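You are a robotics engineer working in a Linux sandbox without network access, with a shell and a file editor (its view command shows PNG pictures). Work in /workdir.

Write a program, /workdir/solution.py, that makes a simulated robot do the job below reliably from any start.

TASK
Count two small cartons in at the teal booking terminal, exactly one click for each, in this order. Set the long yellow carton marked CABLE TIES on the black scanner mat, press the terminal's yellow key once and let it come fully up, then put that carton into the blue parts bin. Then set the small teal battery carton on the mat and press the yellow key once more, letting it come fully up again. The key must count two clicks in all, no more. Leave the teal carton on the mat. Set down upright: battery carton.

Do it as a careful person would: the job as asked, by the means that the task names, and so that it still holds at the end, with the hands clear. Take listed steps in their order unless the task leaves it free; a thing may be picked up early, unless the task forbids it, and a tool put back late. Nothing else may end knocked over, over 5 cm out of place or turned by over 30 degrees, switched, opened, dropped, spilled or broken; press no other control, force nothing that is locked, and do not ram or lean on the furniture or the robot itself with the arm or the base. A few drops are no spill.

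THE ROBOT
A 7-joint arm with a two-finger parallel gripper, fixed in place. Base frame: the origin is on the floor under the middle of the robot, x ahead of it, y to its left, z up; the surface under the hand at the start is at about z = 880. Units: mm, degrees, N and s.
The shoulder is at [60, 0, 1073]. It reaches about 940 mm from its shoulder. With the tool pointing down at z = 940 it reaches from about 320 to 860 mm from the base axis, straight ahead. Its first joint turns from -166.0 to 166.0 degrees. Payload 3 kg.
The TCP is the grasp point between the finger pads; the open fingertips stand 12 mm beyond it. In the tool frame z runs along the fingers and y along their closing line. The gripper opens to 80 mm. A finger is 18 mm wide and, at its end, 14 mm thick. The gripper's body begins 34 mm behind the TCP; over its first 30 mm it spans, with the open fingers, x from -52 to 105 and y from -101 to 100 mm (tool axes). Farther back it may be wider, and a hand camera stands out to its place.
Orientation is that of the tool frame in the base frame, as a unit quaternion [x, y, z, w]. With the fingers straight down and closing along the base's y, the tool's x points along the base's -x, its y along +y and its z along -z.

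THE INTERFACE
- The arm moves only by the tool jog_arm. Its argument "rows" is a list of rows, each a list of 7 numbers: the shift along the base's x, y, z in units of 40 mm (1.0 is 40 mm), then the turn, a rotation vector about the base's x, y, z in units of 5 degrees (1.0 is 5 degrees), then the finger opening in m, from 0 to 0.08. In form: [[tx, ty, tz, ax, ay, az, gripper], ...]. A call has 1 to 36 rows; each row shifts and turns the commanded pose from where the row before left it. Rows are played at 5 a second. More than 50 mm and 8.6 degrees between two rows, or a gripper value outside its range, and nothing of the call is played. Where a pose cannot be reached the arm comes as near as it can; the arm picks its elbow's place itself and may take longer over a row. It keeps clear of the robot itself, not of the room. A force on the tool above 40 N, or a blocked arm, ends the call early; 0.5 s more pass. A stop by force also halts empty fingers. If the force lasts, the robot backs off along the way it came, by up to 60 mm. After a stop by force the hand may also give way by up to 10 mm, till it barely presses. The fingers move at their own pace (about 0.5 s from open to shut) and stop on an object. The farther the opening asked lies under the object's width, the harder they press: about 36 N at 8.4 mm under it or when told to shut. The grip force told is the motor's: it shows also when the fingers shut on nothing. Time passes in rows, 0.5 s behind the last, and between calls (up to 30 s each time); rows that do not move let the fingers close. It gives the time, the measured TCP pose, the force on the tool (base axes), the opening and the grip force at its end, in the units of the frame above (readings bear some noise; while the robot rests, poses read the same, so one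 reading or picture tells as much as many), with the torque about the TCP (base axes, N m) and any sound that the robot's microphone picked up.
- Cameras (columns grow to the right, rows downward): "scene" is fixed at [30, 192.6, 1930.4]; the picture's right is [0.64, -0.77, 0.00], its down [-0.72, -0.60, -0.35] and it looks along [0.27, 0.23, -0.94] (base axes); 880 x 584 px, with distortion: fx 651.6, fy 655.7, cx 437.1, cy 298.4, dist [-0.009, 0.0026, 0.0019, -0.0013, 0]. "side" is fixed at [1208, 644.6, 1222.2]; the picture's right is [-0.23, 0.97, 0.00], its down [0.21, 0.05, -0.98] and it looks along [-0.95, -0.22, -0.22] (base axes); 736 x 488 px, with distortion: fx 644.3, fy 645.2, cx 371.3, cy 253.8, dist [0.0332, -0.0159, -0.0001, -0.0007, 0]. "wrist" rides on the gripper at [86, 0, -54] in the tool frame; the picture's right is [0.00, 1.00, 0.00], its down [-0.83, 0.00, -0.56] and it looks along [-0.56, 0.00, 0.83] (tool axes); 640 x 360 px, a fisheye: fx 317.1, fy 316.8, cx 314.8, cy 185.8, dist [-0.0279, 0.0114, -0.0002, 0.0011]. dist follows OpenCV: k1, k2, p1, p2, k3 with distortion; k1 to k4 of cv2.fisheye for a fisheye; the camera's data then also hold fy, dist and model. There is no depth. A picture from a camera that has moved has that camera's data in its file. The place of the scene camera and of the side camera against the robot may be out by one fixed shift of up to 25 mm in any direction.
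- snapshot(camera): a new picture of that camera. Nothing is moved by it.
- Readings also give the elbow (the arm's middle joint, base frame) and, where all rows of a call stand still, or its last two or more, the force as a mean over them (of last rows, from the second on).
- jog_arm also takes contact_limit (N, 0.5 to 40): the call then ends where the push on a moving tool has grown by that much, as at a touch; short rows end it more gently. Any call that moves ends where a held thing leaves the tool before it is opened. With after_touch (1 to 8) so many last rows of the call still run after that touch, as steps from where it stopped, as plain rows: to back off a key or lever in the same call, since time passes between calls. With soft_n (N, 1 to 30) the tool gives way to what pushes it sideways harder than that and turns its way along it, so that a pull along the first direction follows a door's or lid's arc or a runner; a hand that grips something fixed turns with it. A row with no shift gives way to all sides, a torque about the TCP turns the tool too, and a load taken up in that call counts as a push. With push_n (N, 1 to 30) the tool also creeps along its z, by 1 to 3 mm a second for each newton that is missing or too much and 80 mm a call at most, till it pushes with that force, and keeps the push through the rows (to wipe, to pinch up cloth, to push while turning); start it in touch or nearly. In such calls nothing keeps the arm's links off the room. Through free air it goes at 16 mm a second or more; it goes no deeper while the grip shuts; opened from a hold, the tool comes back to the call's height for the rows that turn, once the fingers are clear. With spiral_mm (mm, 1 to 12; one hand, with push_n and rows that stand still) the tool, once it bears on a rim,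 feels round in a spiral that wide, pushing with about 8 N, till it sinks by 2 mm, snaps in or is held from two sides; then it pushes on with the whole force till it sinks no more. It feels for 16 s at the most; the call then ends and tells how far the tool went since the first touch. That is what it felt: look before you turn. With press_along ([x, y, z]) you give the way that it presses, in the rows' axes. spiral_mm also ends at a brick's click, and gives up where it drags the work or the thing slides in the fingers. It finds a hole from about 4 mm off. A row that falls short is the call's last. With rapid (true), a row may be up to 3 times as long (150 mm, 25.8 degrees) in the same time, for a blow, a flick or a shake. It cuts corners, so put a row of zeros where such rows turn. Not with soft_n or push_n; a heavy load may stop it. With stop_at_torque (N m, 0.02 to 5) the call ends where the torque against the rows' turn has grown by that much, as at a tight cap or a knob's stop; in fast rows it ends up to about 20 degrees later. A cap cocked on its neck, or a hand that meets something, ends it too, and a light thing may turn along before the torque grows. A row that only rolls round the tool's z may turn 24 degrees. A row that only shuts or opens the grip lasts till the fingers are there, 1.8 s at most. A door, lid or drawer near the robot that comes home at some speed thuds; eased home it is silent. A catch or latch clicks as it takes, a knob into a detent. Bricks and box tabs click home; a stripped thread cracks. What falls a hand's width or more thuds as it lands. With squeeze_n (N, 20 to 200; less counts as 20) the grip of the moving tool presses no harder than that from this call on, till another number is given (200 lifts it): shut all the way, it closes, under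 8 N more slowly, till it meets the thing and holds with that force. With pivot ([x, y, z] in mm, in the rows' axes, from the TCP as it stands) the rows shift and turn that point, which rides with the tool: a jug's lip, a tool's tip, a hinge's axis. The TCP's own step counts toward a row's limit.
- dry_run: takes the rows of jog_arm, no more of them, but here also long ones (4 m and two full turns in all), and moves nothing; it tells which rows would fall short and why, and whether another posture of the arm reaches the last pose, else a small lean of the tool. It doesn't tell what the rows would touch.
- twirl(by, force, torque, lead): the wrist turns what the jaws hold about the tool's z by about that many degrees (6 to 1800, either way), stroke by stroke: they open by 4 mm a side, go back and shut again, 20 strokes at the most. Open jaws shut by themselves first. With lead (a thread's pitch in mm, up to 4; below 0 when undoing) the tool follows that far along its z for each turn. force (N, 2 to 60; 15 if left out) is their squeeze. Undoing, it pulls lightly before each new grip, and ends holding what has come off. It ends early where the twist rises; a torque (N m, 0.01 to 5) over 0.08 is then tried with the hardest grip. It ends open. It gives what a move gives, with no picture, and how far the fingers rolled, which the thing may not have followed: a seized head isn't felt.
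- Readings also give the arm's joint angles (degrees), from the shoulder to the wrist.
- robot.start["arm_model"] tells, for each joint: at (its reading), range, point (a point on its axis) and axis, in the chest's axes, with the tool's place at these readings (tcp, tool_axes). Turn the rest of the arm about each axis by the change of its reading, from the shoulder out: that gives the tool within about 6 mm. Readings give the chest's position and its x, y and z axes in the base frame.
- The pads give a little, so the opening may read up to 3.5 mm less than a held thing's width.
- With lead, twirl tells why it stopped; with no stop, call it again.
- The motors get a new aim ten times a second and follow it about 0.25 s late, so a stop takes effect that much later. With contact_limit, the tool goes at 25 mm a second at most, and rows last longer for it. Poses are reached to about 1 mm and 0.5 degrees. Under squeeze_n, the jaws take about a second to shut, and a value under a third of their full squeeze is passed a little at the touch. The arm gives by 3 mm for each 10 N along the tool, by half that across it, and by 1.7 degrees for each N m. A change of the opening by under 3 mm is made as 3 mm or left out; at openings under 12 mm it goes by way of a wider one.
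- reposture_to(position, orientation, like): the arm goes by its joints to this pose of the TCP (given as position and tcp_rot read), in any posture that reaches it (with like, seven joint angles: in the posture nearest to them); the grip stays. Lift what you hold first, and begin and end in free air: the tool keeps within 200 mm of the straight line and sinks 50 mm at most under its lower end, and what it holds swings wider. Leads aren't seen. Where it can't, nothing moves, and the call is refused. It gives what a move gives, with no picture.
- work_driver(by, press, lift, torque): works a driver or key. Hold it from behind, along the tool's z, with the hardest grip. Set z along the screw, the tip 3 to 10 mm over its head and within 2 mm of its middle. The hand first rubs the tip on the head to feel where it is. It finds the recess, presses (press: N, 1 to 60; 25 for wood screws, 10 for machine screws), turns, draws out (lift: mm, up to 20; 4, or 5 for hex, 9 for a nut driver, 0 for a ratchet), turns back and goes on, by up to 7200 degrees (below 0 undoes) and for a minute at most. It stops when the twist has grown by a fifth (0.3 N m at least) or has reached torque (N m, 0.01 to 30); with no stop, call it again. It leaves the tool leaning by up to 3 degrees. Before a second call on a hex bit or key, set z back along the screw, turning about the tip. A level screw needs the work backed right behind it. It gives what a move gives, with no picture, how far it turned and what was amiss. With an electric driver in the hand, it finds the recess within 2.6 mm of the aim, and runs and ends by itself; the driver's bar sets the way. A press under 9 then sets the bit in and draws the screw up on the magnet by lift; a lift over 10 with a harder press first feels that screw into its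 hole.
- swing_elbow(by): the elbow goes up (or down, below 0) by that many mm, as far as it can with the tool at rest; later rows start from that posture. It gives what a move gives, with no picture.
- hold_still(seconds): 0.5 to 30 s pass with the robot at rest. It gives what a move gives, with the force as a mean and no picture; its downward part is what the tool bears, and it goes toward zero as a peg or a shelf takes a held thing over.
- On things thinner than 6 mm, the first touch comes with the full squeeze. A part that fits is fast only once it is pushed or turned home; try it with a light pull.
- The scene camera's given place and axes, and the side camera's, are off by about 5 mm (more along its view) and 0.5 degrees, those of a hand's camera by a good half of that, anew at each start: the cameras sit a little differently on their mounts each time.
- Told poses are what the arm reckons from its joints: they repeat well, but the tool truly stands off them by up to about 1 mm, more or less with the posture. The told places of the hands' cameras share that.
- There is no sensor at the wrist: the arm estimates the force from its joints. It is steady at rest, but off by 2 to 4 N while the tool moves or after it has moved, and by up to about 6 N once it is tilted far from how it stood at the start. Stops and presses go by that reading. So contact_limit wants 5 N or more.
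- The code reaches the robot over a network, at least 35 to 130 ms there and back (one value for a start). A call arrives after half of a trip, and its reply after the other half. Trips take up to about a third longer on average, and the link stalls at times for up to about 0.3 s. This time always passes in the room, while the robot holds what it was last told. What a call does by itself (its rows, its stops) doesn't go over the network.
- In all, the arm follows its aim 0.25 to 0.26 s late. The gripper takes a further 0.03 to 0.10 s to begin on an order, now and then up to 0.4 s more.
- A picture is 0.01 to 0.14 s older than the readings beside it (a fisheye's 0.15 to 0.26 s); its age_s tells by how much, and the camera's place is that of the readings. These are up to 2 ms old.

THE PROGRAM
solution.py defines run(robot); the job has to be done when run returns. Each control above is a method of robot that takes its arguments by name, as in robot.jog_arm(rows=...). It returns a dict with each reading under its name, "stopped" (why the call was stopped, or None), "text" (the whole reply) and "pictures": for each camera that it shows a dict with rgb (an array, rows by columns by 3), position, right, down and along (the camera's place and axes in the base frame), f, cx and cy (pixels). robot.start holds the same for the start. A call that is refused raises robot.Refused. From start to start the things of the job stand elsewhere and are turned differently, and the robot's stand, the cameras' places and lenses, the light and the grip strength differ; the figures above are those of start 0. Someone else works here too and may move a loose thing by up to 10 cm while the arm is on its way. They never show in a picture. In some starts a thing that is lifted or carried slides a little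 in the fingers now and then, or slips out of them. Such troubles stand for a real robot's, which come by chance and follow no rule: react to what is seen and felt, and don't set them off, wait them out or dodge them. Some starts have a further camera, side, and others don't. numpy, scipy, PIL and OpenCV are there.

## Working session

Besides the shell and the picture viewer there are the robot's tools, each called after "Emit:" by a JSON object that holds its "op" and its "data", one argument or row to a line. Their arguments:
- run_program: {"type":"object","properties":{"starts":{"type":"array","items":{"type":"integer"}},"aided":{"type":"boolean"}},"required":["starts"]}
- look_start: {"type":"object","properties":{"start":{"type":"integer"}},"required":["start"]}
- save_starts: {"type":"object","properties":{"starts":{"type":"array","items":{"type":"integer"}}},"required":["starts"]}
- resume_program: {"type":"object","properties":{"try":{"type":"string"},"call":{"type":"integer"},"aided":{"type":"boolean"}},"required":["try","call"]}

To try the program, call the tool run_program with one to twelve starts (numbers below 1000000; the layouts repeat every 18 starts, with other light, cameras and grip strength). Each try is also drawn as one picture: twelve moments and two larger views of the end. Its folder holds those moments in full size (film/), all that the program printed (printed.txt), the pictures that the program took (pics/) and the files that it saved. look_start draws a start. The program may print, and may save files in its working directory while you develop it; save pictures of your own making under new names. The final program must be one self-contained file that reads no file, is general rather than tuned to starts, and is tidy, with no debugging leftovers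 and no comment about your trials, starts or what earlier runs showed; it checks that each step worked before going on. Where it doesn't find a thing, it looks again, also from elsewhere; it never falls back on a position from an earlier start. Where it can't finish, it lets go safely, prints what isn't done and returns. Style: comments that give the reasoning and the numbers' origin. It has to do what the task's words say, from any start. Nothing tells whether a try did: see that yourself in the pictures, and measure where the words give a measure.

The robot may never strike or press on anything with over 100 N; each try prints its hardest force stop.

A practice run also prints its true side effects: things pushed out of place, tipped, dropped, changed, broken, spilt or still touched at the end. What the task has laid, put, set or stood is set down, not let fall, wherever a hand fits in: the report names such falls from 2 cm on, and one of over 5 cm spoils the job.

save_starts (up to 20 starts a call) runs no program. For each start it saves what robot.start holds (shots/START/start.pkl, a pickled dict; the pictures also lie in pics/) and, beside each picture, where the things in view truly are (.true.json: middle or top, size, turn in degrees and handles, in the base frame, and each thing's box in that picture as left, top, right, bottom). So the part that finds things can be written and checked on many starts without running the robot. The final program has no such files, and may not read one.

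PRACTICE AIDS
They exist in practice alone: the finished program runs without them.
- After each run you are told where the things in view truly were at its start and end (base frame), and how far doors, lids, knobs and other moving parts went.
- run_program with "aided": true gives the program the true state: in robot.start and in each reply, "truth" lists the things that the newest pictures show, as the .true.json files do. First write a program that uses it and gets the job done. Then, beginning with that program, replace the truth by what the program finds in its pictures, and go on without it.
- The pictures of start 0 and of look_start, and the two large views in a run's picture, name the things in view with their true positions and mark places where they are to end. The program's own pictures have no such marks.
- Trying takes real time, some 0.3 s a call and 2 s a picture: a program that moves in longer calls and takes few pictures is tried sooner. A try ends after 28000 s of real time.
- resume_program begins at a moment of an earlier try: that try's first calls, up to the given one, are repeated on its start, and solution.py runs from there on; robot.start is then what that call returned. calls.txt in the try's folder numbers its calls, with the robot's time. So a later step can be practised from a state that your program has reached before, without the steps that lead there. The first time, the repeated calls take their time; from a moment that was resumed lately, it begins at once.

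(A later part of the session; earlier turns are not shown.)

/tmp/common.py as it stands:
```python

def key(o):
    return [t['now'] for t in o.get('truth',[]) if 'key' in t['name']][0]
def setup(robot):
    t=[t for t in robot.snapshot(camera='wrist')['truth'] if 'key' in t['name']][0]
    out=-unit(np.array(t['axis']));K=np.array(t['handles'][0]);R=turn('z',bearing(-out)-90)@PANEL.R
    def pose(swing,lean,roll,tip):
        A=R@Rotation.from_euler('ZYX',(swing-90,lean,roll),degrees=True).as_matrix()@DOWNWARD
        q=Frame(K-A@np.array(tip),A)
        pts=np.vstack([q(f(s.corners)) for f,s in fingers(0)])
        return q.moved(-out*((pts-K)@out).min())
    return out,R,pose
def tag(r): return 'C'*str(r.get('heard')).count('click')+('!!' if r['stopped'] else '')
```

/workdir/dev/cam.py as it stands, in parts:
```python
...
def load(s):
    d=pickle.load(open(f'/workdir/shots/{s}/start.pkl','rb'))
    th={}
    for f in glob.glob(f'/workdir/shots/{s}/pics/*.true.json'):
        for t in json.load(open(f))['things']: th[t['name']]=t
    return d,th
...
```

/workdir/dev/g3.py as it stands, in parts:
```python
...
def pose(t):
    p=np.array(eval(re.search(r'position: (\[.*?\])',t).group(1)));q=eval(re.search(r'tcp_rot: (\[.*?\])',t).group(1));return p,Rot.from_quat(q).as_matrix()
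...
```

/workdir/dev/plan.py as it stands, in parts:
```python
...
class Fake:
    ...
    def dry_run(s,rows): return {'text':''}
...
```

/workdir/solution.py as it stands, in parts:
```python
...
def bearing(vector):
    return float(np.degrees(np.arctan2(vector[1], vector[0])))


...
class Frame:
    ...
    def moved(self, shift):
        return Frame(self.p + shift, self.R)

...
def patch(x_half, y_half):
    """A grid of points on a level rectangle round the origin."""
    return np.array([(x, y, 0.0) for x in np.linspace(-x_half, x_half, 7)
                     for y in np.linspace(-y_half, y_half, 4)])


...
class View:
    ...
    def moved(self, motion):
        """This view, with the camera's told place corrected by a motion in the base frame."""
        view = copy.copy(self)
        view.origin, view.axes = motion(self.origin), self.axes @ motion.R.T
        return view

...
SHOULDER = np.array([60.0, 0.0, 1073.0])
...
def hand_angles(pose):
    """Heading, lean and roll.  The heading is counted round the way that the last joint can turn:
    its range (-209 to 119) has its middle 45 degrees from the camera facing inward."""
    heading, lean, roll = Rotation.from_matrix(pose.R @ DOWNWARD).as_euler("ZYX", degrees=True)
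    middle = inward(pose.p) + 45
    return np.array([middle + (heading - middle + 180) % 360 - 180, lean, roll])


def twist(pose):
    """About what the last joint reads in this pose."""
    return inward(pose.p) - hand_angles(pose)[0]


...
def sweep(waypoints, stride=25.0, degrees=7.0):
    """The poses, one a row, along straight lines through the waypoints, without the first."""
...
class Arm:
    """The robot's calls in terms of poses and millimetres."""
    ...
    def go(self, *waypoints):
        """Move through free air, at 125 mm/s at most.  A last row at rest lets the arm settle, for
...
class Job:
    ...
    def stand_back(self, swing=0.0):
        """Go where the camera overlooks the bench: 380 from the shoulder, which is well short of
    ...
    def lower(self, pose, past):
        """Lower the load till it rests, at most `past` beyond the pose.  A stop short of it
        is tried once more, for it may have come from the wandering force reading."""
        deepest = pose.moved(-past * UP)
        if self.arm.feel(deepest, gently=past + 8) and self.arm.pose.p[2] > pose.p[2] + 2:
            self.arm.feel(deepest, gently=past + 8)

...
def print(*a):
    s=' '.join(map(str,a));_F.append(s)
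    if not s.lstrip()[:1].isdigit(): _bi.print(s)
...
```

Emit:
{"op": "run_program", "data": {
  "starts": [234,235,236,237,238,239,240,241,242,243,244,245]
}}

```text
start 234: the program ran to its end; ended at 142 s after 100 calls; force stops 0; side effects: none; picture: runs/025_start234/film.png
truly, at the start (base frame, mm): cable tie box middle [135.0, 452.0, 900.0], turned 47.0 degrees; scanner mat top [420.0, 578.0, 884.0], turned 0.0 degrees; booking terminal scan key middle [190.0, 660.0, 938.0], slid to -0.0 (shut 0.0, open 3.0); parts bin middle [700.0, 540.0, 920.0], turned 180.0 degrees; battery box middle [372.0, 278.0, 907.0], turned -177.0 degrees; booking terminal power switch middle [0.0, 667.0, 955.0], turned to 50.0 degrees (shut 0.0, open 50.0); tagged direct box middle [0.0, 378.0, 905.0], turned 0.0 degrees; booking terminal mode dial middle [90.0, 662.0, 947.0], turned to 0.0 degrees (shut 0.0, open 100.0); tagged network switch middle [-230.0, 398.0, 895.0], turned 5.0 degrees
truly, at the end (base frame, mm): cable tie box middle [699.0, 531.0, 933.0], turned 89.0 degrees; scanner mat top [420.0, 578.0, 884.0], turned 0.0 degrees; booking terminal scan key middle [190.0, 660.0, 938.0], slid to -0.0 (shut 0.0, open 3.0); parts bin middle [700.0, 540.0, 920.0], turned 180.0 degrees; battery box middle [421.0, 530.0, 911.0], turned -119.0 degrees; tagged direct box middle [0.0, 378.0, 905.0], turned 0.0 degrees; booking terminal mode dial middle [90.0, 662.0, 947.0], turned to 0.0 degrees (shut 0.0, open 100.0); booking terminal power switch middle [0.0, 667.0, 955.0], turned to 50.0 degrees (shut 0.0, open 50.0)
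truly, parts that move: booking terminal scan key slides from 0 (shut) to 3 (open) mm: -0 at the start, -0 to 3 on the way, -0 at the end; booking terminal power switch turns from 0 (shut) to 50 (open) degrees: 50 at the start, 50 to 50 on the way, 50 at the end; booking terminal mode dial turns from 0 (shut) to 100 (open) degrees: 0 at the start, 0 to 0 on the way, 0 at the end
Counted in with one click: the CABLE TIES carton.
Counted in with one click: the battery carton.

start 235: the program ran to its end; ended at 26 s after 17 calls; force stops 0; side effects: none; picture: runs/025_start235/film.png
truly, at the start (base frame, mm): cable tie box middle [89.0, 429.0, 900.0], turned -84.0 degrees; scanner mat top [320.0, 578.0, 884.0], turned 0.0 degrees; booking terminal scan key middle [90.0, 660.0, 938.0], slid to -0.0 (shut 0.0, open 3.0); parts bin middle [600.0, 540.0, 920.0], turned 180.0 degrees; battery box middle [443.0, 358.0, 907.0], turned -69.0 degrees; booking terminal power switch middle [-100.0, 667.0, 955.0], turned to 50.0 degrees (shut 0.0, open 50.0); tagged direct box middle [-100.0, 378.0, 905.0], turned 0.0 degrees; booking terminal mode dial middle [-10.0, 662.0, 947.0], turned to 0.0 degrees (shut 0.0, open 100.0); tagged network switch middle [-330.0, 398.0, 895.0], turned 5.0 degrees
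truly, at the end (base frame, mm): cable tie box middle [89.0, 429.0, 900.0], turned -84.0 degrees; scanner mat top [320.0, 578.0, 884.0], turned 0.0 degrees; booking terminal scan key middle [90.0, 660.0, 938.0], slid to -0.0 (shut 0.0, open 3.0); parts bin middle [600.0, 540.0, 920.0], turned 180.0 degrees; battery box middle [443.0, 358.0, 907.0], turned -69.0 degrees; tagged direct box middle [-100.0, 378.0, 905.0], turned 0.0 degrees; booking terminal power switch middle [-100.0, 667.0, 955.0], turned to 50.0 degrees (shut 0.0, open 50.0); booking terminal mode dial middle [-10.0, 662.0, 947.0], turned to 0.0 degrees (shut 0.0, open 100.0)
truly, parts that move: booking terminal scan key slides from 0 (shut) to 3 (open) mm: -0 at the start, -0 to -0 on the way, -0 at the end; booking terminal power switch turns from 0 (shut) to 50 (open) degrees: 50 at the start, 50 to 50 on the way, 50 at the end; booking terminal mode dial turns from 0 (shut) to 100 (open) degrees: 0 at the start, 0 to 0 on the way, 0 at the end
Hindered: the arm fell short of its aim.
Hindered: the arm fell short of its aim.
Hindered: the arm fell short of its aim.
Hindered: the arm fell short of its aim.
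Hindered: the arm fell short of its aim.
Hindered: the arm fell short of its aim.
Hindered: the arm fell short of its aim.
Hindered: the arm fell short of its aim.
Given up: 8 tries have failed.  Not done: find the things; set the CABLE TIES carton on the mat; count the CABLE TIES carton in; put the CABLE TIES carton into the bin; set the battery carton on the mat; count the battery carton in; take the hand clear.

start 236: the program ran to its end; ended at 193 s after 156 calls; force stops 0; side effects: none; picture: runs/025_start236/film.png
truly, at the start (base frame, mm): cable tie box middle [135.0, 535.0, 900.0], turned -132.0 degrees; scanner mat top [420.0, 578.0, 884.0], turned 0.0 degrees; booking terminal scan key middle [190.0, 660.0, 938.0], slid to -0.0 (shut 0.0, open 3.0); parts bin middle [700.0, 540.0, 920.0], turned 180.0 degrees; battery box middle [532.0, 294.0, 907.0], turned -140.0 degrees
truly, at the end (base frame, mm): cable tie box middle [700.0, 533.0, 933.0], turned -90.0 degrees; scanner mat top [420.0, 578.0, 884.0], turned 0.0 degrees; booking terminal scan key middle [190.0, 660.0, 938.0], slid to -0.0 (shut 0.0, open 3.0); parts bin middle [700.0, 540.0, 920.0], turned 180.0 degrees; battery box middle [419.0, 514.0, 911.0], turned -120.0 degrees; tagged direct box middle [0.0, 378.0, 905.0], turned 0.0 degrees; booking terminal mode dial middle [90.0, 662.0, 947.0], turned to 0.0 degrees (shut 0.0, open 100.0); booking terminal power switch middle [0.0, 667.0, 955.0], turned to 50.0 degrees (shut 0.0, open 50.0)
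truly, parts that move: booking terminal scan key slides from 0 (shut) to 3 (open) mm: -0 at the start, -0 to 3 on the way, -0 at the end; booking terminal mode dial turns from 0 (shut) to 100 (open) degrees: 0 at the start, 0 to 0 on the way, 0 at the end; booking terminal power switch turns from 0 (shut) to 50 (open) degrees: 50 at the start, 50 to 50 on the way, 50 at the end
The fingers have lost the CABLE TIES carton.
The fingers have lost the CABLE TIES carton.
The fingers have lost the CABLE TIES carton.
Counted in with one click: the CABLE TIES carton.
Counted in with one click: the battery carton.

start 237: the program ran to its end; ended at 139 s after 101 calls; force stops 0; side effects: none; picture: runs/025_start237/film.png
truly, at the start (base frame, mm): cable tie box middle [417.0, 134.0, 900.0], turned 135.0 degrees; scanner mat top [741.0, 147.0, 884.0], turned -45.0 degrees; booking terminal scan key middle [636.0, 368.0, 938.0], slid to -0.0 (shut 0.0, open 3.0); parts bin middle [912.0, -78.0, 920.0], turned 135.0 degrees; battery box middle [537.0, 0.0, 907.0], turned 135.0 degrees; tagged direct box middle [303.0, 303.0, 905.0], turned -45.0 degrees
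truly, at the end (base frame, mm): cable tie box middle [912.0, -77.0, 933.0], turned -136.0 degrees; scanner mat top [741.0, 147.0, 884.0], turned -45.0 degrees; booking terminal scan key middle [636.0, 368.0, 938.0], slid to -0.0 (shut 0.0, open 3.0); parts bin middle [912.0, -78.0, 920.0], turned 135.0 degrees; battery box middle [705.0, 112.0, 911.0], turned -165.0 degrees; tagged direct box middle [303.0, 303.0, 905.0], turned -45.0 degrees; booking terminal mode dial middle [567.0, 440.0, 947.0], turned to 0.0 degrees (shut 0.0, open 100.0); booking terminal power switch middle [507.0, 507.0, 955.0], turned to 50.0 degrees (shut 0.0, open 50.0)
truly, parts that move: booking terminal scan key slides from 0 (shut) to 3 (open) mm: -0 at the start, -0 to 3 on the way, -0 at the end; booking terminal mode dial turns from 0 (shut) to 100 (open) degrees: 0 at the start, 0 to 0 on the way, 0 at the end; booking terminal power switch turns from 0 (shut) to 50 (open) degrees: 50 at the start, 50 to 50 on the way, 50 at the end
Counted in with one click: the CABLE TIES carton.
Counted in with one click: the battery carton.

start 238: the program ran to its end; ended at 137 s after 102 calls; force stops 1, the hardest at 40 N; side effects: none; picture: runs/025_start238/film.png
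truly, at the start (base frame, mm): cable tie box middle [130.0, 409.0, 900.0], turned 114.0 degrees; scanner mat top [320.0, 628.0, 884.0], turned 0.0 degrees; booking terminal scan key middle [90.0, 710.0, 938.0], slid to -0.0 (shut 0.0, open 3.0); parts bin middle [600.0, 590.0, 920.0], turned 180.0 degrees; battery box middle [359.0, 348.0, 907.0], turned 89.0 degrees; booking terminal mode dial middle [-10.0, 712.0, 947.0], turned to 0.0 degrees (shut 0.0, open 100.0); tagged direct box middle [-100.0, 428.0, 905.0], turned 0.0 degrees; booking terminal power switch middle [-100.0, 717.0, 955.0], turned to 50.0 degrees (shut 0.0, open 50.0)
truly, at the end (base frame, mm): cable tie box middle [600.0, 586.0, 933.0], turned 91.0 degrees; scanner mat top [320.0, 628.0, 884.0], turned 0.0 degrees; booking terminal scan key middle [90.0, 710.0, 938.0], slid to -0.0 (shut 0.0, open 3.0); parts bin middle [600.0, 590.0, 920.0], turned -180.0 degrees; battery box middle [320.0, 579.0, 911.0], turned 60.0 degrees; tagged direct box middle [-100.0, 428.0, 905.0], turned 0.0 degrees; booking terminal mode dial middle [-10.0, 712.0, 947.0], turned to 0.0 degrees (shut 0.0, open 100.0)
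truly, parts that move: booking terminal scan key slides from 0 (shut) to 3 (open) mm: -0 at the start, -0 to 3 on the way, -0 at the end; booking terminal mode dial turns from 0 (shut) to 100 (open) degrees: 0 at the start, 0 to 0 on the way, 0 at the end; booking terminal power switch turns from 0 (shut) to 50 (open) degrees: 50 at the start, 50 to 50 on the way, 50 at the end
Counted in with one click: the CABLE TIES carton.
Not done as asked: the key clicked 2 times for the battery carton.

start 239: the program ran to its end; ended at 161 s after 121 calls; force stops 1, the hardest at 40 N; side effects: none; picture: runs/025_start239/film.png
truly, at the start (base frame, mm): cable tie box middle [215.0, 438.0, 900.0], turned 26.0 degrees; scanner mat top [270.0, 678.0, 884.0], turned 0.0 degrees; booking terminal scan key middle [40.0, 760.0, 938.0], slid to -0.0 (shut 0.0, open 3.0); parts bin middle [550.0, 640.0, 920.0], turned 180.0 degrees; battery box middle [57.0, 540.0, 907.0], turned -56.0 degrees
truly, at the end (base frame, mm): cable tie box middle [552.0, 624.0, 933.0], turned 90.0 degrees; scanner mat top [270.0, 678.0, 884.0], turned 0.0 degrees; booking terminal scan key middle [40.0, 760.0, 938.0], slid to -0.0 (shut 0.0, open 3.0); parts bin middle [550.0, 640.0, 920.0], turned 180.0 degrees; battery box middle [270.0, 627.0, 911.0], turned -105.0 degrees; tagged direct box middle [-150.0, 478.0, 905.0], turned 0.0 degrees
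truly, parts that move: booking terminal scan key slides from 0 (shut) to 3 (open) mm: -0 at the start, -0 to 3 on the way, -0 at the end; booking terminal mode dial turns from 0 (shut) to 100 (open) degrees: 0 at the start, 0 to 0 on the way, 0 at the end; booking terminal power switch turns from 0 (shut) to 50 (open) degrees: 50 at the start, 50 to 50 on the way, 50 at the end
Hindered: the CABLE TIES carton is not where it was.
Counted in with one click: the CABLE TIES carton.
Counted in with one click: the battery carton.

start 240: the program ran to its end; ended at 138 s after 106 calls; force stops 0; side effects: none; picture: runs/025_start240/film.png
truly, at the start (base frame, mm): cable tie box middle [190.0, 417.0, 900.0], turned -168.0 degrees; scanner mat top [420.0, 678.0, 884.0], turned 0.0 degrees; booking terminal scan key middle [190.0, 760.0, 938.0], slid to -0.0 (shut 0.0, open 3.0); parts bin middle [700.0, 640.0, 920.0], turned 180.0 degrees; battery box middle [342.0, 486.0, 907.0], turned -111.0 degrees; tagged direct box middle [0.0, 478.0, 905.0], turned 0.0 degrees; booking terminal mode dial middle [90.0, 762.0, 947.0], turned to 0.0 degrees (shut 0.0, open 100.0)
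truly, at the end (base frame, mm): cable tie box middle [702.0, 623.0, 933.0], turned -105.0 degrees; scanner mat top [420.0, 678.0, 884.0], turned 0.0 degrees; booking terminal scan key middle [190.0, 760.0, 938.0], slid to -0.0 (shut 0.0, open 3.0); parts bin middle [697.0, 639.0, 920.0], turned 178.0 degrees; battery box middle [420.0, 627.0, 911.0], turned -120.0 degrees; tagged direct box middle [0.0, 478.0, 905.0], turned 0.0 degrees
truly, parts that move: booking terminal scan key slides from 0 (shut) to 3 (open) mm: -0 at the start, -0 to 3 on the way, -0 at the end; booking terminal mode dial turns from 0 (shut) to 100 (open) degrees: 0 at the start, 0 to 0 on the way, 0 at the end; booking terminal power switch turns from 0 (shut) to 50 (open) degrees: 50 at the start, 50 to 50 on the way, 50 at the end
Counted in with one click: the CABLE TIES carton.
Counted in with one click: the battery carton.

start 241: the program ran to its end; ended at 156 s after 118 calls; force stops 0; side effects: none; picture: runs/025_start241/film.png
truly, at the start (base frame, mm): cable tie box middle [346.0, 205.0, 900.0], turned 135.0 degrees; scanner mat top [670.0, 218.0, 884.0], turned -45.0 degrees; booking terminal scan key middle [566.0, 438.0, 938.0], slid to -0.0 (shut 0.0, open 3.0); parts bin middle [842.0, -7.0, 920.0], turned 135.0 degrees; battery box middle [467.0, 71.0, 907.0], turned 135.0 degrees; booking terminal mode dial middle [496.0, 510.0, 947.0], turned to 0.0 degrees (shut 0.0, open 100.0); tagged direct box middle [232.0, 373.0, 905.0], turned -45.0 degrees; booking terminal power switch middle [436.0, 577.0, 955.0], turned to 50.0 degrees (shut 0.0, open 50.0)
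truly, at the end (base frame, mm): cable tie box middle [840.0, -6.0, 933.0], turned 45.0 degrees; scanner mat top [670.0, 218.0, 884.0], turned -45.0 degrees; booking terminal scan key middle [566.0, 438.0, 938.0], slid to -0.0 (shut 0.0, open 3.0); parts bin middle [842.0, -7.0, 920.0], turned 135.0 degrees; battery box middle [635.0, 182.0, 911.0], turned -165.0 degrees; tagged direct box middle [232.0, 373.0, 905.0], turned -45.0 degrees; booking terminal mode dial middle [496.0, 510.0, 947.0], turned to 0.0 degrees (shut 0.0, open 100.0); booking terminal power switch middle [436.0, 577.0, 955.0], turned to 50.0 degrees (shut 0.0, open 50.0)
truly, parts that move: booking terminal scan key slides from 0 (shut) to 3 (open) mm: -0 at the start, -0 to 3 on the way, -0 at the end; booking terminal mode dial turns from 0 (shut) to 100 (open) degrees: 0 at the start, 0 to 0 on the way, 0 at the end; booking terminal power switch turns from 0 (shut) to 50 (open) degrees: 50 at the start, 50 to 50 on the way, 50 at the end
The fingers have lost the battery carton.
Counted in with one click: the CABLE TIES carton.
Counted in with one click: the battery carton.

start 242: the program ran to its end; ended at 210 s after 165 calls; force stops 1, the hardest at 40 N; side effects: none; picture: runs/025_start242/film.png
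truly, at the start (base frame, mm): cable tie box middle [108.0, 437.0, 900.0], turned -17.0 degrees; scanner mat top [370.0, 578.0, 884.0], turned 0.0 degrees; booking terminal scan key middle [140.0, 660.0, 938.0], slid to -0.0 (shut 0.0, open 3.0); parts bin middle [650.0, 540.0, 920.0], turned 180.0 degrees; battery box middle [410.0, 309.0, 907.0], turned 70.0 degrees; marker pen middle [580.0, 338.0, 889.0], turned 70.0 degrees
truly, at the end (base frame, mm): cable tie box middle [647.0, 540.0, 933.0], turned -90.0 degrees; scanner mat top [370.0, 578.0, 884.0], turned 0.0 degrees; booking terminal scan key middle [140.0, 660.0, 938.0], slid to -0.0 (shut 0.0, open 3.0); parts bin middle [650.0, 540.0, 920.0], turned 180.0 degrees; battery box middle [370.0, 530.0, 911.0], turned 60.0 degrees; tagged direct box middle [-50.0, 378.0, 905.0], turned 0.0 degrees; booking terminal mode dial middle [40.0, 662.0, 947.0], turned to 0.0 degrees (shut 0.0, open 100.0); booking terminal power switch middle [-50.0, 667.0, 955.0], turned to 50.0 degrees (shut 0.0, open 50.0)
truly, parts that move: booking terminal scan key slides from 0 (shut) to 3 (open) mm: -0 at the start, -0 to 3 on the way, -0 at the end; booking terminal mode dial turns from 0 (shut) to 100 (open) degrees: 0 at the start, 0 to 0 on the way, 0 at the end; booking terminal power switch turns from 0 (shut) to 50 (open) degrees: 50 at the start, 50 to 50 on the way, 50 at the end
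The fingers have lost the battery carton.
The fingers have lost the battery carton.
The fingers have lost the battery carton.
The fingers have lost the battery carton.
Counted in with one click: the CABLE TIES carton.
Counted in with one click: the battery carton.

start 243: the program ran to its end; ended at 282 s after 218 calls; force stops 0; side effects: none; picture: runs/025_start243/film.png
truly, at the start (base frame, mm): cable tie box middle [431.0, 195.0, 900.0], turned 56.0 degrees; scanner mat top [741.0, 147.0, 884.0], turned -45.0 degrees; booking terminal scan key middle [636.0, 368.0, 938.0], slid to -0.0 (shut 0.0, open 3.0); parts bin middle [912.0, -78.0, 920.0], turned 135.0 degrees; battery box middle [655.0, -38.0, 907.0], turned -111.0 degrees; marker pen middle [720.0, -171.0, 889.0], turned 25.0 degrees
truly, at the end (base frame, mm): cable tie box middle [911.0, -76.0, 933.0], turned 45.0 degrees; scanner mat top [741.0, 147.0, 884.0], turned -45.0 degrees; booking terminal scan key middle [636.0, 368.0, 938.0], slid to -0.0 (shut 0.0, open 3.0); parts bin middle [912.0, -77.0, 920.0], turned 135.0 degrees; battery box middle [706.0, 112.0, 911.0], turned -165.0 degrees; tagged direct box middle [303.0, 303.0, 905.0], turned -45.0 degrees; booking terminal mode dial middle [567.0, 440.0, 947.0], turned to 0.0 degrees (shut 0.0, open 100.0); booking terminal power switch middle [507.0, 507.0, 955.0], turned to 50.0 degrees (shut 0.0, open 50.0)
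truly, parts that move: booking terminal scan key slides from 0 (shut) to 3 (open) mm: -0 at the start, -0 to 3 on the way, -0 at the end; booking terminal mode dial turns from 0 (shut) to 100 (open) degrees: 0 at the start, 0 to 0 on the way, 0 at the end; booking terminal power switch turns from 0 (shut) to 50 (open) degrees: 50 at the start, 50 to 50 on the way, 50 at the end
The fingers have lost the CABLE TIES carton.
The fingers have lost the CABLE TIES carton.
The fingers have lost the CABLE TIES carton.
Hindered: no clear way into the bin.
Hindered: the parts bin is not where it was.
Counted in with one click: the CABLE TIES carton.
Counted in with one click: the battery carton.

start 244: the program ran to its end; ended at 150 s after 101 calls; force stops 0; side effects: none; picture: runs/025_start244/film.png
truly, at the start (base frame, mm): cable tie box middle [73.0, 466.0, 900.0], turned -58.0 degrees; scanner mat top [370.0, 628.0, 884.0], turned 0.0 degrees; booking terminal scan key middle [140.0, 710.0, 938.0], slid to -0.0 (shut 0.0, open 3.0); parts bin middle [650.0, 590.0, 920.0], turned 180.0 degrees; battery box middle [214.0, 329.0, 907.0], turned 19.0 degrees; tagged direct box middle [-50.0, 428.0, 905.0], turned 0.0 degrees; booking terminal mode dial middle [40.0, 712.0, 947.0], turned to 0.0 degrees (shut 0.0, open 100.0); booking terminal power switch middle [-50.0, 717.0, 955.0], turned to 50.0 degrees (shut 0.0, open 50.0)
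truly, at the end (base frame, mm): cable tie box middle [650.0, 570.0, 933.0], turned -90.0 degrees; scanner mat top [370.0, 628.0, 884.0], turned 0.0 degrees; booking terminal scan key middle [140.0, 710.0, 938.0], slid to -0.0 (shut 0.0, open 3.0); parts bin middle [650.0, 590.0, 920.0], turned 180.0 degrees; battery box middle [371.0, 579.0, 911.0], turned 60.0 degrees; tagged direct box middle [-50.0, 428.0, 905.0], turned 0.0 degrees; booking terminal mode dial middle [40.0, 712.0, 947.0], turned to 0.0 degrees (shut 0.0, open 100.0)
truly, parts that move: booking terminal scan key slides from 0 (shut) to 3 (open) mm: -0 at the start, -0 to 3 on the way, -0 at the end; booking terminal mode dial turns from 0 (shut) to 100 (open) degrees: 0 at the start, 0 to 0 on the way, 0 at the end; booking terminal power switch turns from 0 (shut) to 50 (open) degrees: 50 at the start, 50 to 50 on the way, 50 at the end
Counted in with one click: the CABLE TIES carton.
Counted in with one click: the battery carton.

start 245: the program ran to its end; ended at 49 s after 42 calls; force stops 0; side effects: none; picture: runs/025_start245/film.png
truly, at the start (base frame, mm): cable tie box middle [216.0, 772.0, 900.0], turned -2.0 degrees; scanner mat top [423.0, 607.0, 884.0], turned -45.0 degrees; booking terminal scan key middle [318.0, 827.0, 938.0], slid to -0.0 (shut 0.0, open 3.0); parts bin middle [594.0, 382.0, 920.0], turned 135.0 degrees; battery box middle [169.0, 493.0, 907.0], turned -42.0 degrees
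truly, at the end (base frame, mm): cable tie box middle [144.0, 838.0, 900.0], turned -1.0 degrees; scanner mat top [423.0, 607.0, 884.0], turned -45.0 degrees; booking terminal scan key middle [318.0, 827.0, 938.0], slid to -0.0 (shut 0.0, open 3.0); parts bin middle [594.0, 382.0, 920.0], turned 135.0 degrees; battery box middle [169.0, 493.0, 907.0], turned -42.0 degrees; marker pen middle [402.0, 288.0, 889.0], turned 25.0 degrees
truly, parts that move: booking terminal scan key slides from 0 (shut) to 3 (open) mm: -0 at the start, -0 to -0 on the way, -0 at the end; booking terminal mode dial turns from 0 (shut) to 100 (open) degrees: 0 at the start, 0 to 0 on the way, 0 at the end; booking terminal power switch turns from 0 (shut) to 50 (open) degrees: 50 at the start, 50 to 50 on the way, 50 at the end
Hindered: the CABLE TIES carton is not where it was.
Hindered: no clear way to grip the CABLE TIES carton.
Hindered: no clear way to grip the CABLE TIES carton.
Hindered: no clear way to grip the CABLE TIES carton.
Hindered: no clear way to grip the CABLE TIES carton.
Hindered: no clear way to grip the CABLE TIES carton.
Hindered: no clear way to grip the CABLE TIES carton.
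Hindered: no clear way to grip the CABLE TIES carton.
Given up: 8 tries have failed.  Not done: set the CABLE TIES carton on the mat; count the CABLE TIES carton in; put the CABLE TIES carton into the bin; set the battery carton on the mat; count the battery carton in; take the hand clear.
```

```bash
cd /workdir && head -14 runs/025_start235/dev.txt | cut -c1-260; echo; grep -n -B3 -A3 "passed its" runs/025_start238/dev.txt runs/025_start239/dev.txt runs/025_start242/dev.txt -h | cut -c1-260; echo; tail -32 runs/025_start245/dev.txt | head -20 | cut -c1-240
```

```text
   0.0 find radi #0 ('mat', 0) s0.98 [330.7, 597.8, 884.0] [-0.3, 0.0, 0.0]
   0.0 find radi #0 ('terminal', 0) s0.67 [99.1, 680.8, 942.0] [-0.7, 0.0, 0.0]
   4.0 jog n18  -> [-50.4, 369.8, 1260.7] err183.3 F[-1.0, -0.2, 0.2] w80.1 g0.0 q[79, -32, 19, 120, 10, 91, 96]  
Hindered: the arm fell short of its aim.
   4.0 find radi #1 ('mat', 0) s0.99 [330.7, 597.8, 884.0] [-0.4, 0.0, 0.0]
   4.0 find radi #1 ('terminal', 0) s0.69 [98.8, 680.9, 942.0] [-0.7, 0.0, 0.0]
   6.8 jog n14  -> [-50.5, 369.9, 1260.7] err183.3 F[-1.0, 0.1, 0.2] w80.1 g0.1 q[79, -32, 20, 120, 10, 91, 96]  
Hindered: the arm fell short of its aim.
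   6.8 find radi #2 ('mat', 0) s0.99 [330.6, 597.8, 884.0] [-0.3, 0.0, 0.0]
   6.8 find radi #2 ('terminal', 0) s0.69 [98.7, 680.9, 942.0] [-0.7, 0.0, 0.0]
   9.9 jog n14  -> [-50.5, 369.9, 1260.7] err183.3 F[-0.9, 0.0, 0.3] w80.1 g0.1 q[79, -32, 20, 120, 10, 91, 96]  
Hindered: the arm fell short of its aim.
   9.9 find radi #3 ('mat', 0) s0.98 [330.7, 597.9, 884.0] [-0.4, 0.0, 0.0]
   9.9 find radi #3 ('terminal', 0) s0.69 [98.8, 680.9, 942.0] [-0.7, 0.0, 0.0]

110- 123.4   measure_key #26 ('terminal', 0) s0.90 [89.8, 705.6, 942.4] [0.2, 0.0, 0.0] gap 1.2
111- 123.4 choose to the key: [90.0, 702.0, 954.0] [270.0, 20.0, 0.0] tw-3 sp550
112- 125.3 jog n4  -> [90.7, 700.6, 957.6] err0.6 F[1.5, -1.8, 0.8] w0.0 g17.1 q[90, 25, -3, 108, 5, 26, -7]  
113: 129.2 jog n21  -> [90.2, 703.9, 951.0] err3.3 F[1.7, -1.4, 2.4] w0.3 g0.6 q[90, 26, -3, 107, 5, 26, -7] click, click stopped in row 17: the force on the tool passed its limit at 40 N (the
114- 130.8 jog n1  -> [91.0, 695.0, 974.1] err0.8 F[-0.8, -0.8, 1.7] w0.0 g0.1 q[90, 23, -3, 109, 5, 28, -7]  
115- 132.7 jog n3  -> [89.5, 680.0, 1014.5] err0.5 F[0.0, -0.6, 0.7] w0.0 g0.1 q[90, 17, -3, 111, 4, 31, -6]  
116- 136.5 jog n16  -> [114.9, 375.6, 1200.3] err0.6 F[-0.7, 0.0, -0.2] w0.0 g0.1 q[88, -36, -5, 135, -3, 76, 3]  
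--
132- 148.7   measure_key #34 ('terminal', 0) s0.85 [39.9, 756.9, 942.7] [0.3, 0.0, 0.0] gap 2.2
133- 148.7 choose to the key: [40.0, 754.0, 955.0] [270.0, 20.0, 0.0] tw1 sp601
134- 150.5 jog n4  -> [39.3, 753.1, 957.6] err0.7 F[-2.2, 0.7, 0.6] w0.0 g0.1 q[75, 35, 19, 93, -19, 33, 13]  
135: 154.1 jog n21  -> [39.8, 755.1, 952.3] err4.9 F[-2.1, 1.0, 2.8] w0.0 g0.0 q[75, 36, 19, 93, -19, 33, 13] click stopped in row 16: the force on the tool passed its limit at 40 N (the
136- 155.0 jog n1  -> [39.4, 746.5, 974.6] err1.2 F[-2.9, 0.2, -1.2] w0.0 g0.1 q[74, 33, 20, 95, -18, 34, 12]  
137- 156.2 jog n3  -> [39.7, 731.7, 1014.9] err0.5 F[-2.4, 0.3, -1.4] w0.0 g0.0 q[73, 28, 21, 97, -16, 37, 12]  
138- 160.4 jog n18  -> [87.9, 379.7, 1200.2] err0.8 F[-0.6, 1.0, -0.7] w0.0 g0.0 q[66, -37, 15, 135, 10, 77, -9]  
--
43-  52.8   measure_key #11 ('terminal', 0) s0.90 [139.5, 654.2, 942.0] [0.3, 0.0, 0.0] gap 3.1
44-  52.8 choose to the key: [139.0, 651.0, 954.0] [270.0, 20.0, 0.0] tw-7 sp503
45-  55.0 jog n4  -> [138.6, 650.2, 957.3] err0.8 F[-0.7, 0.4, 0.8] w0.0 g14.7 q[78, 19, 5, 118, 2, 23, -10]  
46:  59.1 jog n21  -> [138.7, 653.0, 951.1] err3.7 F[-0.3, -1.4, 1.5] w0.0 g0.1 q[78, 20, 5, 118, 2, 22, -10] click stopped in row 18: the force on the tool passed its limit at 40 N (the
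47-  60.1 jog n1  -> [138.7, 644.1, 972.8] err1.7 F[-0.3, 0.8, -0.8] w0.0 g0.1 q[77, 16, 6, 119, 3, 24, -10]  
48-  61.3 jog n3  -> [136.5, 625.7, 1015.3] err0.8 F[-0.5, 1.0, 0.8] w0.0 g0.0 q[76, 10, 7, 122, 3, 28, -10]  
49-  61.3 choose to look from: [626.0, 468.0, 1092.0] [247.0, 12.0, 0.0] tw-28 sp644

  29.7 jog n11  -> [217.5, 791.4, 1001.4] err1.1 F[0.0, -0.6, -0.5] w80.0 g0.0 q[70, 57, 7, 45, 19, 75, -84]  
  29.7 find fish #6 ('ties', 0) s0.97 [143.8, 837.6, 920.0] [178.8, 0.0, 0.0]
  29.7 choose to look from: [160.0, 807.0, 1010.0] [299.0, 12.0, -0.0] tw-36 sp704
  32.5 jog n7  -> [160.2, 807.7, 1010.3] err0.2 F[0.2, 1.3, -1.5] w80.0 g0.0 q[84, 52, -4, 51, 12, 68, -41]  
  32.5 find fish #7 ('ties', 0) s0.98 [143.6, 839.8, 920.0] [179.0, 0.0, 0.0]
Hindered: no clear way to grip the CABLE TIES carton.
  32.5 choose to look from: [160.0, 810.0, 1010.0] [299.0, 12.0, 0.0] tw-36 sp706
  34.2 jog n2  -> [160.2, 809.4, 1010.7] err0.6 F[-0.3, -1.3, -1.9] w80.0 g0.1 q[84, 53, -4, 49, 11, 69, -41]  
  34.2 find fish #8 ('ties', 0) s0.99 [144.0, 839.3, 920.0] [-1.1, 0.0, 0.0]
Hindered: no clear way to grip the CABLE TIES carton.
  34.2 choose to look from: [161.0, 809.0, 1010.0] [299.0, 12.0, 0.0] tw-36 sp705
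  36.0 jog n2  -> [160.3, 809.4, 1010.6] err0.5 F[-0.2, -1.2, -2.0] w80.0 g0.2 q[84, 53, -4, 49, 11, 69, -41]  
  36.0 find fish #9 ('ties', 0) s0.98 [143.9, 839.4, 920.0] [179.0, 0.0, 0.0]
Hindered: no clear way to grip the CABLE TIES carton.
  36.0 choose to look from: [161.0, 809.0, 1010.0] [299.0, 12.0, -0.0] tw-36 sp706
  37.9 jog n2  -> [161.3, 809.0, 1009.4] err1.2 F[0.8, 0.4, -1.7] w80.0 g0.1 q[83, 52, -4, 50, 12, 68, -42]  
  37.9 find fish #10 ('ties', 0) s0.98 [144.0, 839.5, 920.0] [-1.1, 0.0, 0.0]
Hindered: no clear way to grip the CABLE TIES carton.
  37.9 choose to look from: [161.0, 810.0, 1010.0] [299.0, 12.0, 0.0] tw-36 sp706
  39.7 jog n2  -> [160.5, 809.4, 1010.5] err0.4 F[0.3, 0.0, -0.4] w80.0 g0.1 q[84, 53, -4, 49, 11, 69, -41]  
```

View /workdir/runs/025_start245/film.png

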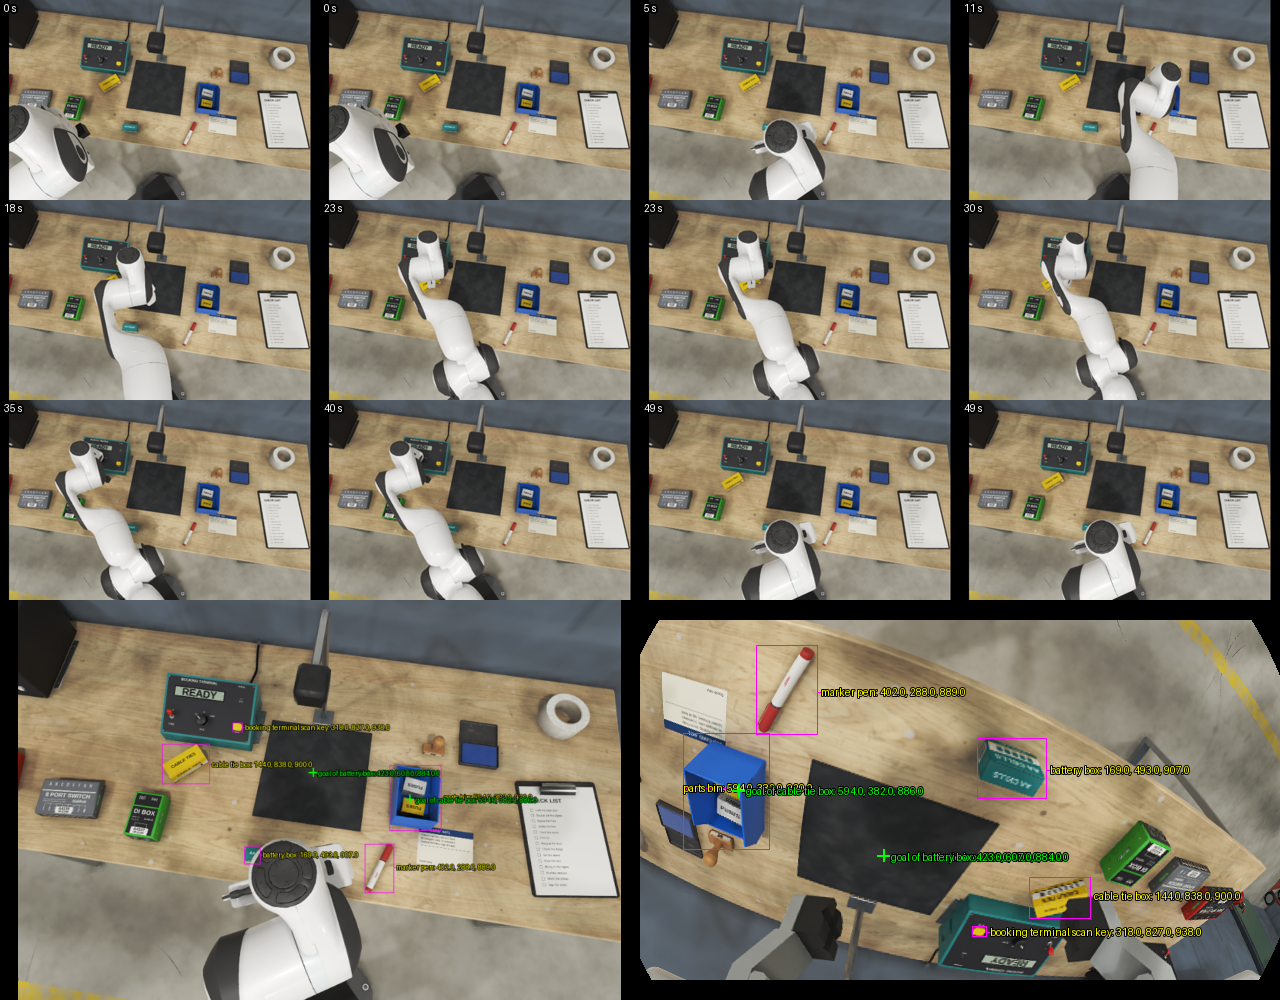

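```bash
cd /workdir && cat src/[a-d]_*.py > solution.py && cat >> solution.py <<'E'

def run(robot):
    job=Job(robot);arm=job.arm
    print(arm.pose.p,hand_angles(arm.pose),twist(arm.pose),robot.start['joint angles'])
    j=robot.jog_arm
    def jog(**k):
        print('DRY',robot.dry_run(rows=k['rows'])['text'][:900]);r=j(**k);print('JOG',r['text'][:900]);return r
    robot.jog_arm=jog
    job.station=bearing(np.array([215,640,0])-SHOULDER)
    for _ in range(2):
        try: job.stand_back()
        except Hindered as e: print(e)
E
```

```text
(no output)
```

Emit:
{"op": "resume_program", "data": {
  "try": "025_start235",
  "call": 1
}}

```text
start 235: the program ran to its end; ended at 3 s after 4 calls; force stops 0; side effects: none; picture: runs/026_start235/film.png
truly, at the start (base frame, mm): cable tie box middle [89.0, 429.0, 900.0], turned -84.0 degrees; scanner mat top [320.0, 578.0, 884.0], turned 0.0 degrees; booking terminal scan key middle [90.0, 660.0, 938.0], slid to -0.0 (shut 0.0, open 3.0); parts bin middle [600.0, 540.0, 920.0], turned 180.0 degrees; battery box middle [443.0, 358.0, 907.0], turned -69.0 degrees; booking terminal power switch middle [-100.0, 667.0, 955.0], turned to 50.0 degrees (shut 0.0, open 50.0); tagged direct box middle [-100.0, 378.0, 905.0], turned 0.0 degrees; booking terminal mode dial middle [-10.0, 662.0, 947.0], turned to 0.0 degrees (shut 0.0, open 100.0); tagged network switch middle [-330.0, 398.0, 895.0], turned 5.0 degrees
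truly, at the end (base frame, mm): cable tie box middle [89.0, 429.0, 900.0], turned -84.0 degrees; scanner mat top [320.0, 578.0, 884.0], turned 0.0 degrees; booking terminal scan key middle [90.0, 660.0, 938.0], slid to -0.0 (shut 0.0, open 3.0); parts bin middle [600.0, 540.0, 920.0], turned 180.0 degrees; battery box middle [443.0, 358.0, 907.0], turned -69.0 degrees; tagged direct box middle [-100.0, 378.0, 905.0], turned 0.0 degrees; booking terminal power switch middle [-100.0, 667.0, 955.0], turned to 50.0 degrees (shut 0.0, open 50.0); booking terminal mode dial middle [-10.0, 662.0, 947.0], turned to 0.0 degrees (shut 0.0, open 100.0)
truly, parts that move: booking terminal scan key slides from 0 (shut) to 3 (open) mm: -0 at the start, -0 to -0 on the way, -0 at the end; booking terminal power switch turns from 0 (shut) to 50 (open) degrees: 50 at the start, 50 to 50 on the way, 50 at the end; booking terminal mode dial turns from 0 (shut) to 100 (open) degrees: 0 at the start, 0 to 0 on the way, 0 at the end
[ -82.2  476.7 1260.9] [ 1.80000000e+02  0.00000000e+00 -1.14591521e-01] 106.6098851309111 [47.9, -17.8, 49.2, 102.3, 13.4, 89.5, 95.7]
DRY would fall short: row 5 (row 5: the arm would meet the robot's body; short by 6.0 mm and 0.0 degrees; another posture of the arm reaches the last pose)
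JOG t: 2.4
position: [-50.8, 369.8, 1260.7]
tcp_rot: [0.0, 1.0, 0.001, 0.0]
wrist_force: [-1.8, -1.7, -0.2]
moment: [0.1, -0.16, 0.02]
opening: 80.1
finger_force: 0.2
joint angles: [79.3, -32.5, 19.5, 120.2, 10.3, 90.7, 96.0]
elbow: [13.9, -97.1, 1381.1]
out of reach, approached as far as the arm can: row 5 (row 5: the arm would meet the robot's body; short by 6.0 mm and 0.0 degrees)
joints allow a turn about the tool's z of: [0.0, 0.0]
chest position: [0.2, -0.0, 1073.1]
chest axes: [[1.0, 0.0, -0.0001], [0.0, 1.0, 0.0], [0.0001, 0.0, 1.0]]
the arm fell short of its aim
DRY would fall short: row 1 (row 1: the arm would meet the robot's body; short by 6.0 mm and 0.0 degrees; another posture of the arm reaches the last pose)
JOG t: 3.2
position: [-50.9, 370.2, 1260.9]
tcp_rot: [0.0, 1.0, 0.001, 0.0]
wrist_force: [-1.7, -1.5, -0.8]
moment: [0.09, -0.14, 0.03]
opening: 80.1
finger_force: 0.1
joint angles: [79.2, -32.4, 19.6, 120.1, 10.3, 90.7, 96.1]
elbow: [13.0, -97.1, 1380.8]
out of reach, approached as far as the arm can: row 1 (row 1: the arm would meet the robot's body; short by 6.0 mm and 0.0 degrees)
joints allow a turn about the tool's z of: [0.0, 0.0]
chest position: [0.1, -0.0, 1073.1]
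chest axes: [[1.0, 0.0, 0.0], [0.0, 1.0, 0.0], [0.0, 0.0, 1.0]]
the arm fell short of its aim
```

```bash
cd /workdir && cat src/[a-c]_*.py /tmp/common.py > solution.py && cat >> solution.py <<'E'
def run(robot):
    import re
    arm=Arm(robot); arm.opening=0; out,R,pose=setup(robot); rng=np.random.default_rng(4)
    V={'lean':lambda u:pose(0,16*u,0,(0,0,12)),'leanin':lambda u:pose(0,16*(1-u),0,(0,0,12)),'roll':lambda u:pose(0,0,12*u,(0,0,12)),
       'slide':lambda u:pose(0,0,0,(0,0,12)).moved(R@(0,-14+20*u,0))}
    for name,f in V.items():
        log=[];ks=[];F=[]
        for rep in range(100):
            dz=rng.uniform(-1.5,1.5);d=R@np.append(rng.uniform(-2,2,2),dz)
            P=[f(u).moved(d+(4-10.5*u)*out) for u in np.linspace(0,1,15)]
            r=arm.jog(sweep([arm.pose,P[0].moved(8*out),P[0]])+P); s=tag(r);ks.append(key(r))
            if r['stopped'] or s!='C': F.append((s,re.findall(r'row \d+',r['stopped'] or ''),round(dz,1)))
            r=arm.jog([arm.pose.moved(18*out)]); s+=tag(r).lower()
            log.append(s)
        print(name,dict(collections.Counter(log)),sorted(collections.Counter(ks).items()),F[:8])
E
python3 - <<'E'
import pickle,glob,numpy as np
A=[]
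for f in glob.glob('/workdir/shots/*/start.pkl'):
    s=pickle.load(open(f,'rb'));p=s['position'];A.append([int(f.split('/')[-2]),*p,np.hypot(p[0]-60,p[1]),*s['joint angles']])
A=np.array(A);np.set_printoptions(suppress=True,linewidth=150)
print(A.min(0).round(),A.max(0).round(),sep='\n');print(A[np.argsort(-A[:,10])[:8]].round())
E
```

```text
[   0.  -91. -455. 1184.  350.  -60.  -38.  -27.   81.   -9.   77.  -63.]
[  77.  506.  556. 1293.  573.  111.    5.   70.  138.   20.   94.  106.]
[[  62.  -91.  552. 1286.  573.  111.    5.   -6.   81.    0.   94.  105.]
 [  53.  -68.  556. 1286.  570.  105.    4.   -2.   82.    0.   94.  103.]
 [  68.  294.  306. 1293.  385.   46.  -29.    5.  115.    2.   94.   50.]
 [  77.  341.  396. 1292.  485.   53.  -12.    2.   99.    0.   93.   54.]
 [  49.  352. -217. 1275.  364.  -28.  -34.   -6.  121.   -3.   93.  -33.]
 [  52.   -5.  433. 1273.  438.   48.  -28.   38.  110.   17.   93.   83.]
 [  39.  465.  -19. 1283.  406.    0.  -26.   -2.  114.   -1.   92.   -2.]
 [  69.  474.  207. 1285.  463.   22.  -16.    3.  104.    1.   92.   26.]]
```

Emit:
{"op": "resume_program", "data": {
  "try": "019_start123",
  "call": 176,
  "aided": true
}}

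```text
start 123: the program ran to its end; ended at 2178 s after 801 calls; force stops 84, the hardest at 107 N; side effects: none; picture: runs/027_start123/film.png
truly, at the start (base frame, mm): cable tie box middle [459.0, -88.0, 900.0], turned -138.0 degrees; scanner mat top [628.0, -320.0, 884.0], turned -90.0 degrees; booking terminal scan key middle [710.0, -90.0, 938.0], slid to -0.0 (shut 0.0, open 3.0); parts bin middle [590.0, -600.0, 920.0], turned 90.0 degrees; battery box middle [339.0, -153.0, 907.0], turned 58.0 degrees; marker pen middle [388.0, -530.0, 889.0], turned -20.0 degrees
truly, at the end (base frame, mm): cable tie box middle [578.0, -600.0, 933.0], turned 180.0 degrees; scanner mat top [628.0, -320.0, 884.0], turned -90.0 degrees; booking terminal scan key middle [710.0, -90.0, 938.0], slid to -0.0 (shut 0.0, open 3.0); parts bin middle [590.0, -600.0, 920.0], turned 90.0 degrees; battery box middle [580.0, -321.0, 911.0], turned -30.0 degrees; booking terminal mode dial middle [712.0, 10.0, 947.0], turned to 0.0 degrees (shut 0.0, open 100.0); booking terminal power switch middle [717.0, 100.0, 955.0], turned to 50.0 degrees (shut 0.0, open 50.0); tagged direct box middle [428.0, 100.0, 905.0], turned -90.0 degrees
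truly, parts that move: booking terminal scan key slides from 0 (shut) to 3 (open) mm: -0 at the start, -0 to 3 on the way, -0 at the end; booking terminal mode dial turns from 0 (shut) to 100 (open) degrees: 0 at the start, 0 to 0 on the way, 0 at the end; booking terminal power switch turns from 0 (shut) to 50 (open) degrees: 50 at the start, 50 to 50 on the way, 50 at the end
lean {'C': 96, 'C!!': 3, 'CC!!': 1} [(2.2, 3), (2.5, 1), (2.8, 1), (3.0, 95)] [('C!!', ['row 16'], -0.5), ('C!!', ['row 18'], -0.0), ('C!!', ['row 19'], 0.9), ('CC!!', ['row 19'], -0.4)]
leanin {'C': 90, 'CC!!': 2, 'C!!': 7, 'CC': 1} [(1.6, 1), (2.0, 2), (2.3, 3), (2.4, 2), (2.5, 1), (3.0, 91)] [('CC!!', ['row 16'], -0.2), ('C!!', ['row 17'], -0.8), ('CC!!', ['row 18'], -0.7), ('CC', [], -0.3), ('C!!', ['row 19'], 0.9), ('C!!', ['row 19'], 1.2), ('C!!', ['row 18'], 0.3), ('C!!', ['row 19'], 0.6)]
roll {'CC': 8, 'C': 91, 'CCC': 1} [(2.6, 1), (2.7, 1), (2.8, 1), (2.9, 2), (3.0, 95)] [('CC', [], -1.3), ('CCC', [], -0.1), ('CC', [], 1.0), ('CC', [], -0.3), ('CC', [], 0.0), ('CC', [], 1.2), ('CC', [], -0.9), ('CC', [], 0.1)]
slide {'C': 30, 'C!!': 28, 'CC!!': 34, 'CCC!!': 6, 'C!!ccc!!': 1, 'CCC!!c': 1} [(-0.0, 2), (1.3, 1), (1.9, 3), (2.0, 2), (2.1, 4), (2.2, 2), (2.3, 9), (2.4, 11), (2.5, 9), (2.6, 4), (2.7, 5), (2.8, 3), (2.9, 4), (3.0, 41)] [('C!!', ['row 17'], -1.1), ('C!!', ['row 16'], 0.7), ('CC!!', ['row 17'], -1.1), ('CCC!!', ['row 16'], -1.2), ('CC!!', ['row 17'], -0.2), ('C!!', ['row 17'], 0.5), ('CC!!', ['row 13'], -1.0), ('CC!!', ['row 16'], -1.1)]
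```

```bash
cd /workdir && cat src/[a-c]_*.py /tmp/common.py > solution.py && cat >> solution.py <<'E'
def run(robot):
    import re
    arm=Arm(robot); arm.opening=0; out,R,pose=setup(robot); rng=np.random.default_rng(5)
    def low(l,r):
        p=pose(0,l,r,(0,0,12));T=patch(9,14)+(0,0,12);h=p(T)@out
        return pose(0,l,r,T[h<h.min()+.01].mean(0)*(.9,.9,1))
    for l,r0 in ((0,12),(12,12),(0,-22)):
        log=[];ks=[];F=[];p=low(l,r0);arm.go(p.moved(25*out))
        for rep in range(110):
            dz=rng.uniform(-1.5,1.5);q=p.moved(R@np.append(rng.uniform(-2,2,2),dz));a=q.moved(4*out)
            r=arm.jog([q.moved(10*out),a,a]+sweep([a,q.moved(-6.5*out)],stride=.7)); s=tag(r);ks.append(key(r))
            if r['stopped'] or s!='C': F.append((s,re.findall(r'row \d+',r['stopped'] or ''),round(dz,1)))
            r=arm.jog([arm.pose.moved(18*out)]); s+=tag(r).lower()
            log.append(s)
            if len(F)>10: break
        print(l,r0,dict(collections.Counter(log)),sorted(collections.Counter(ks).items()),F[:8])
E
```

```text
(no output)
```

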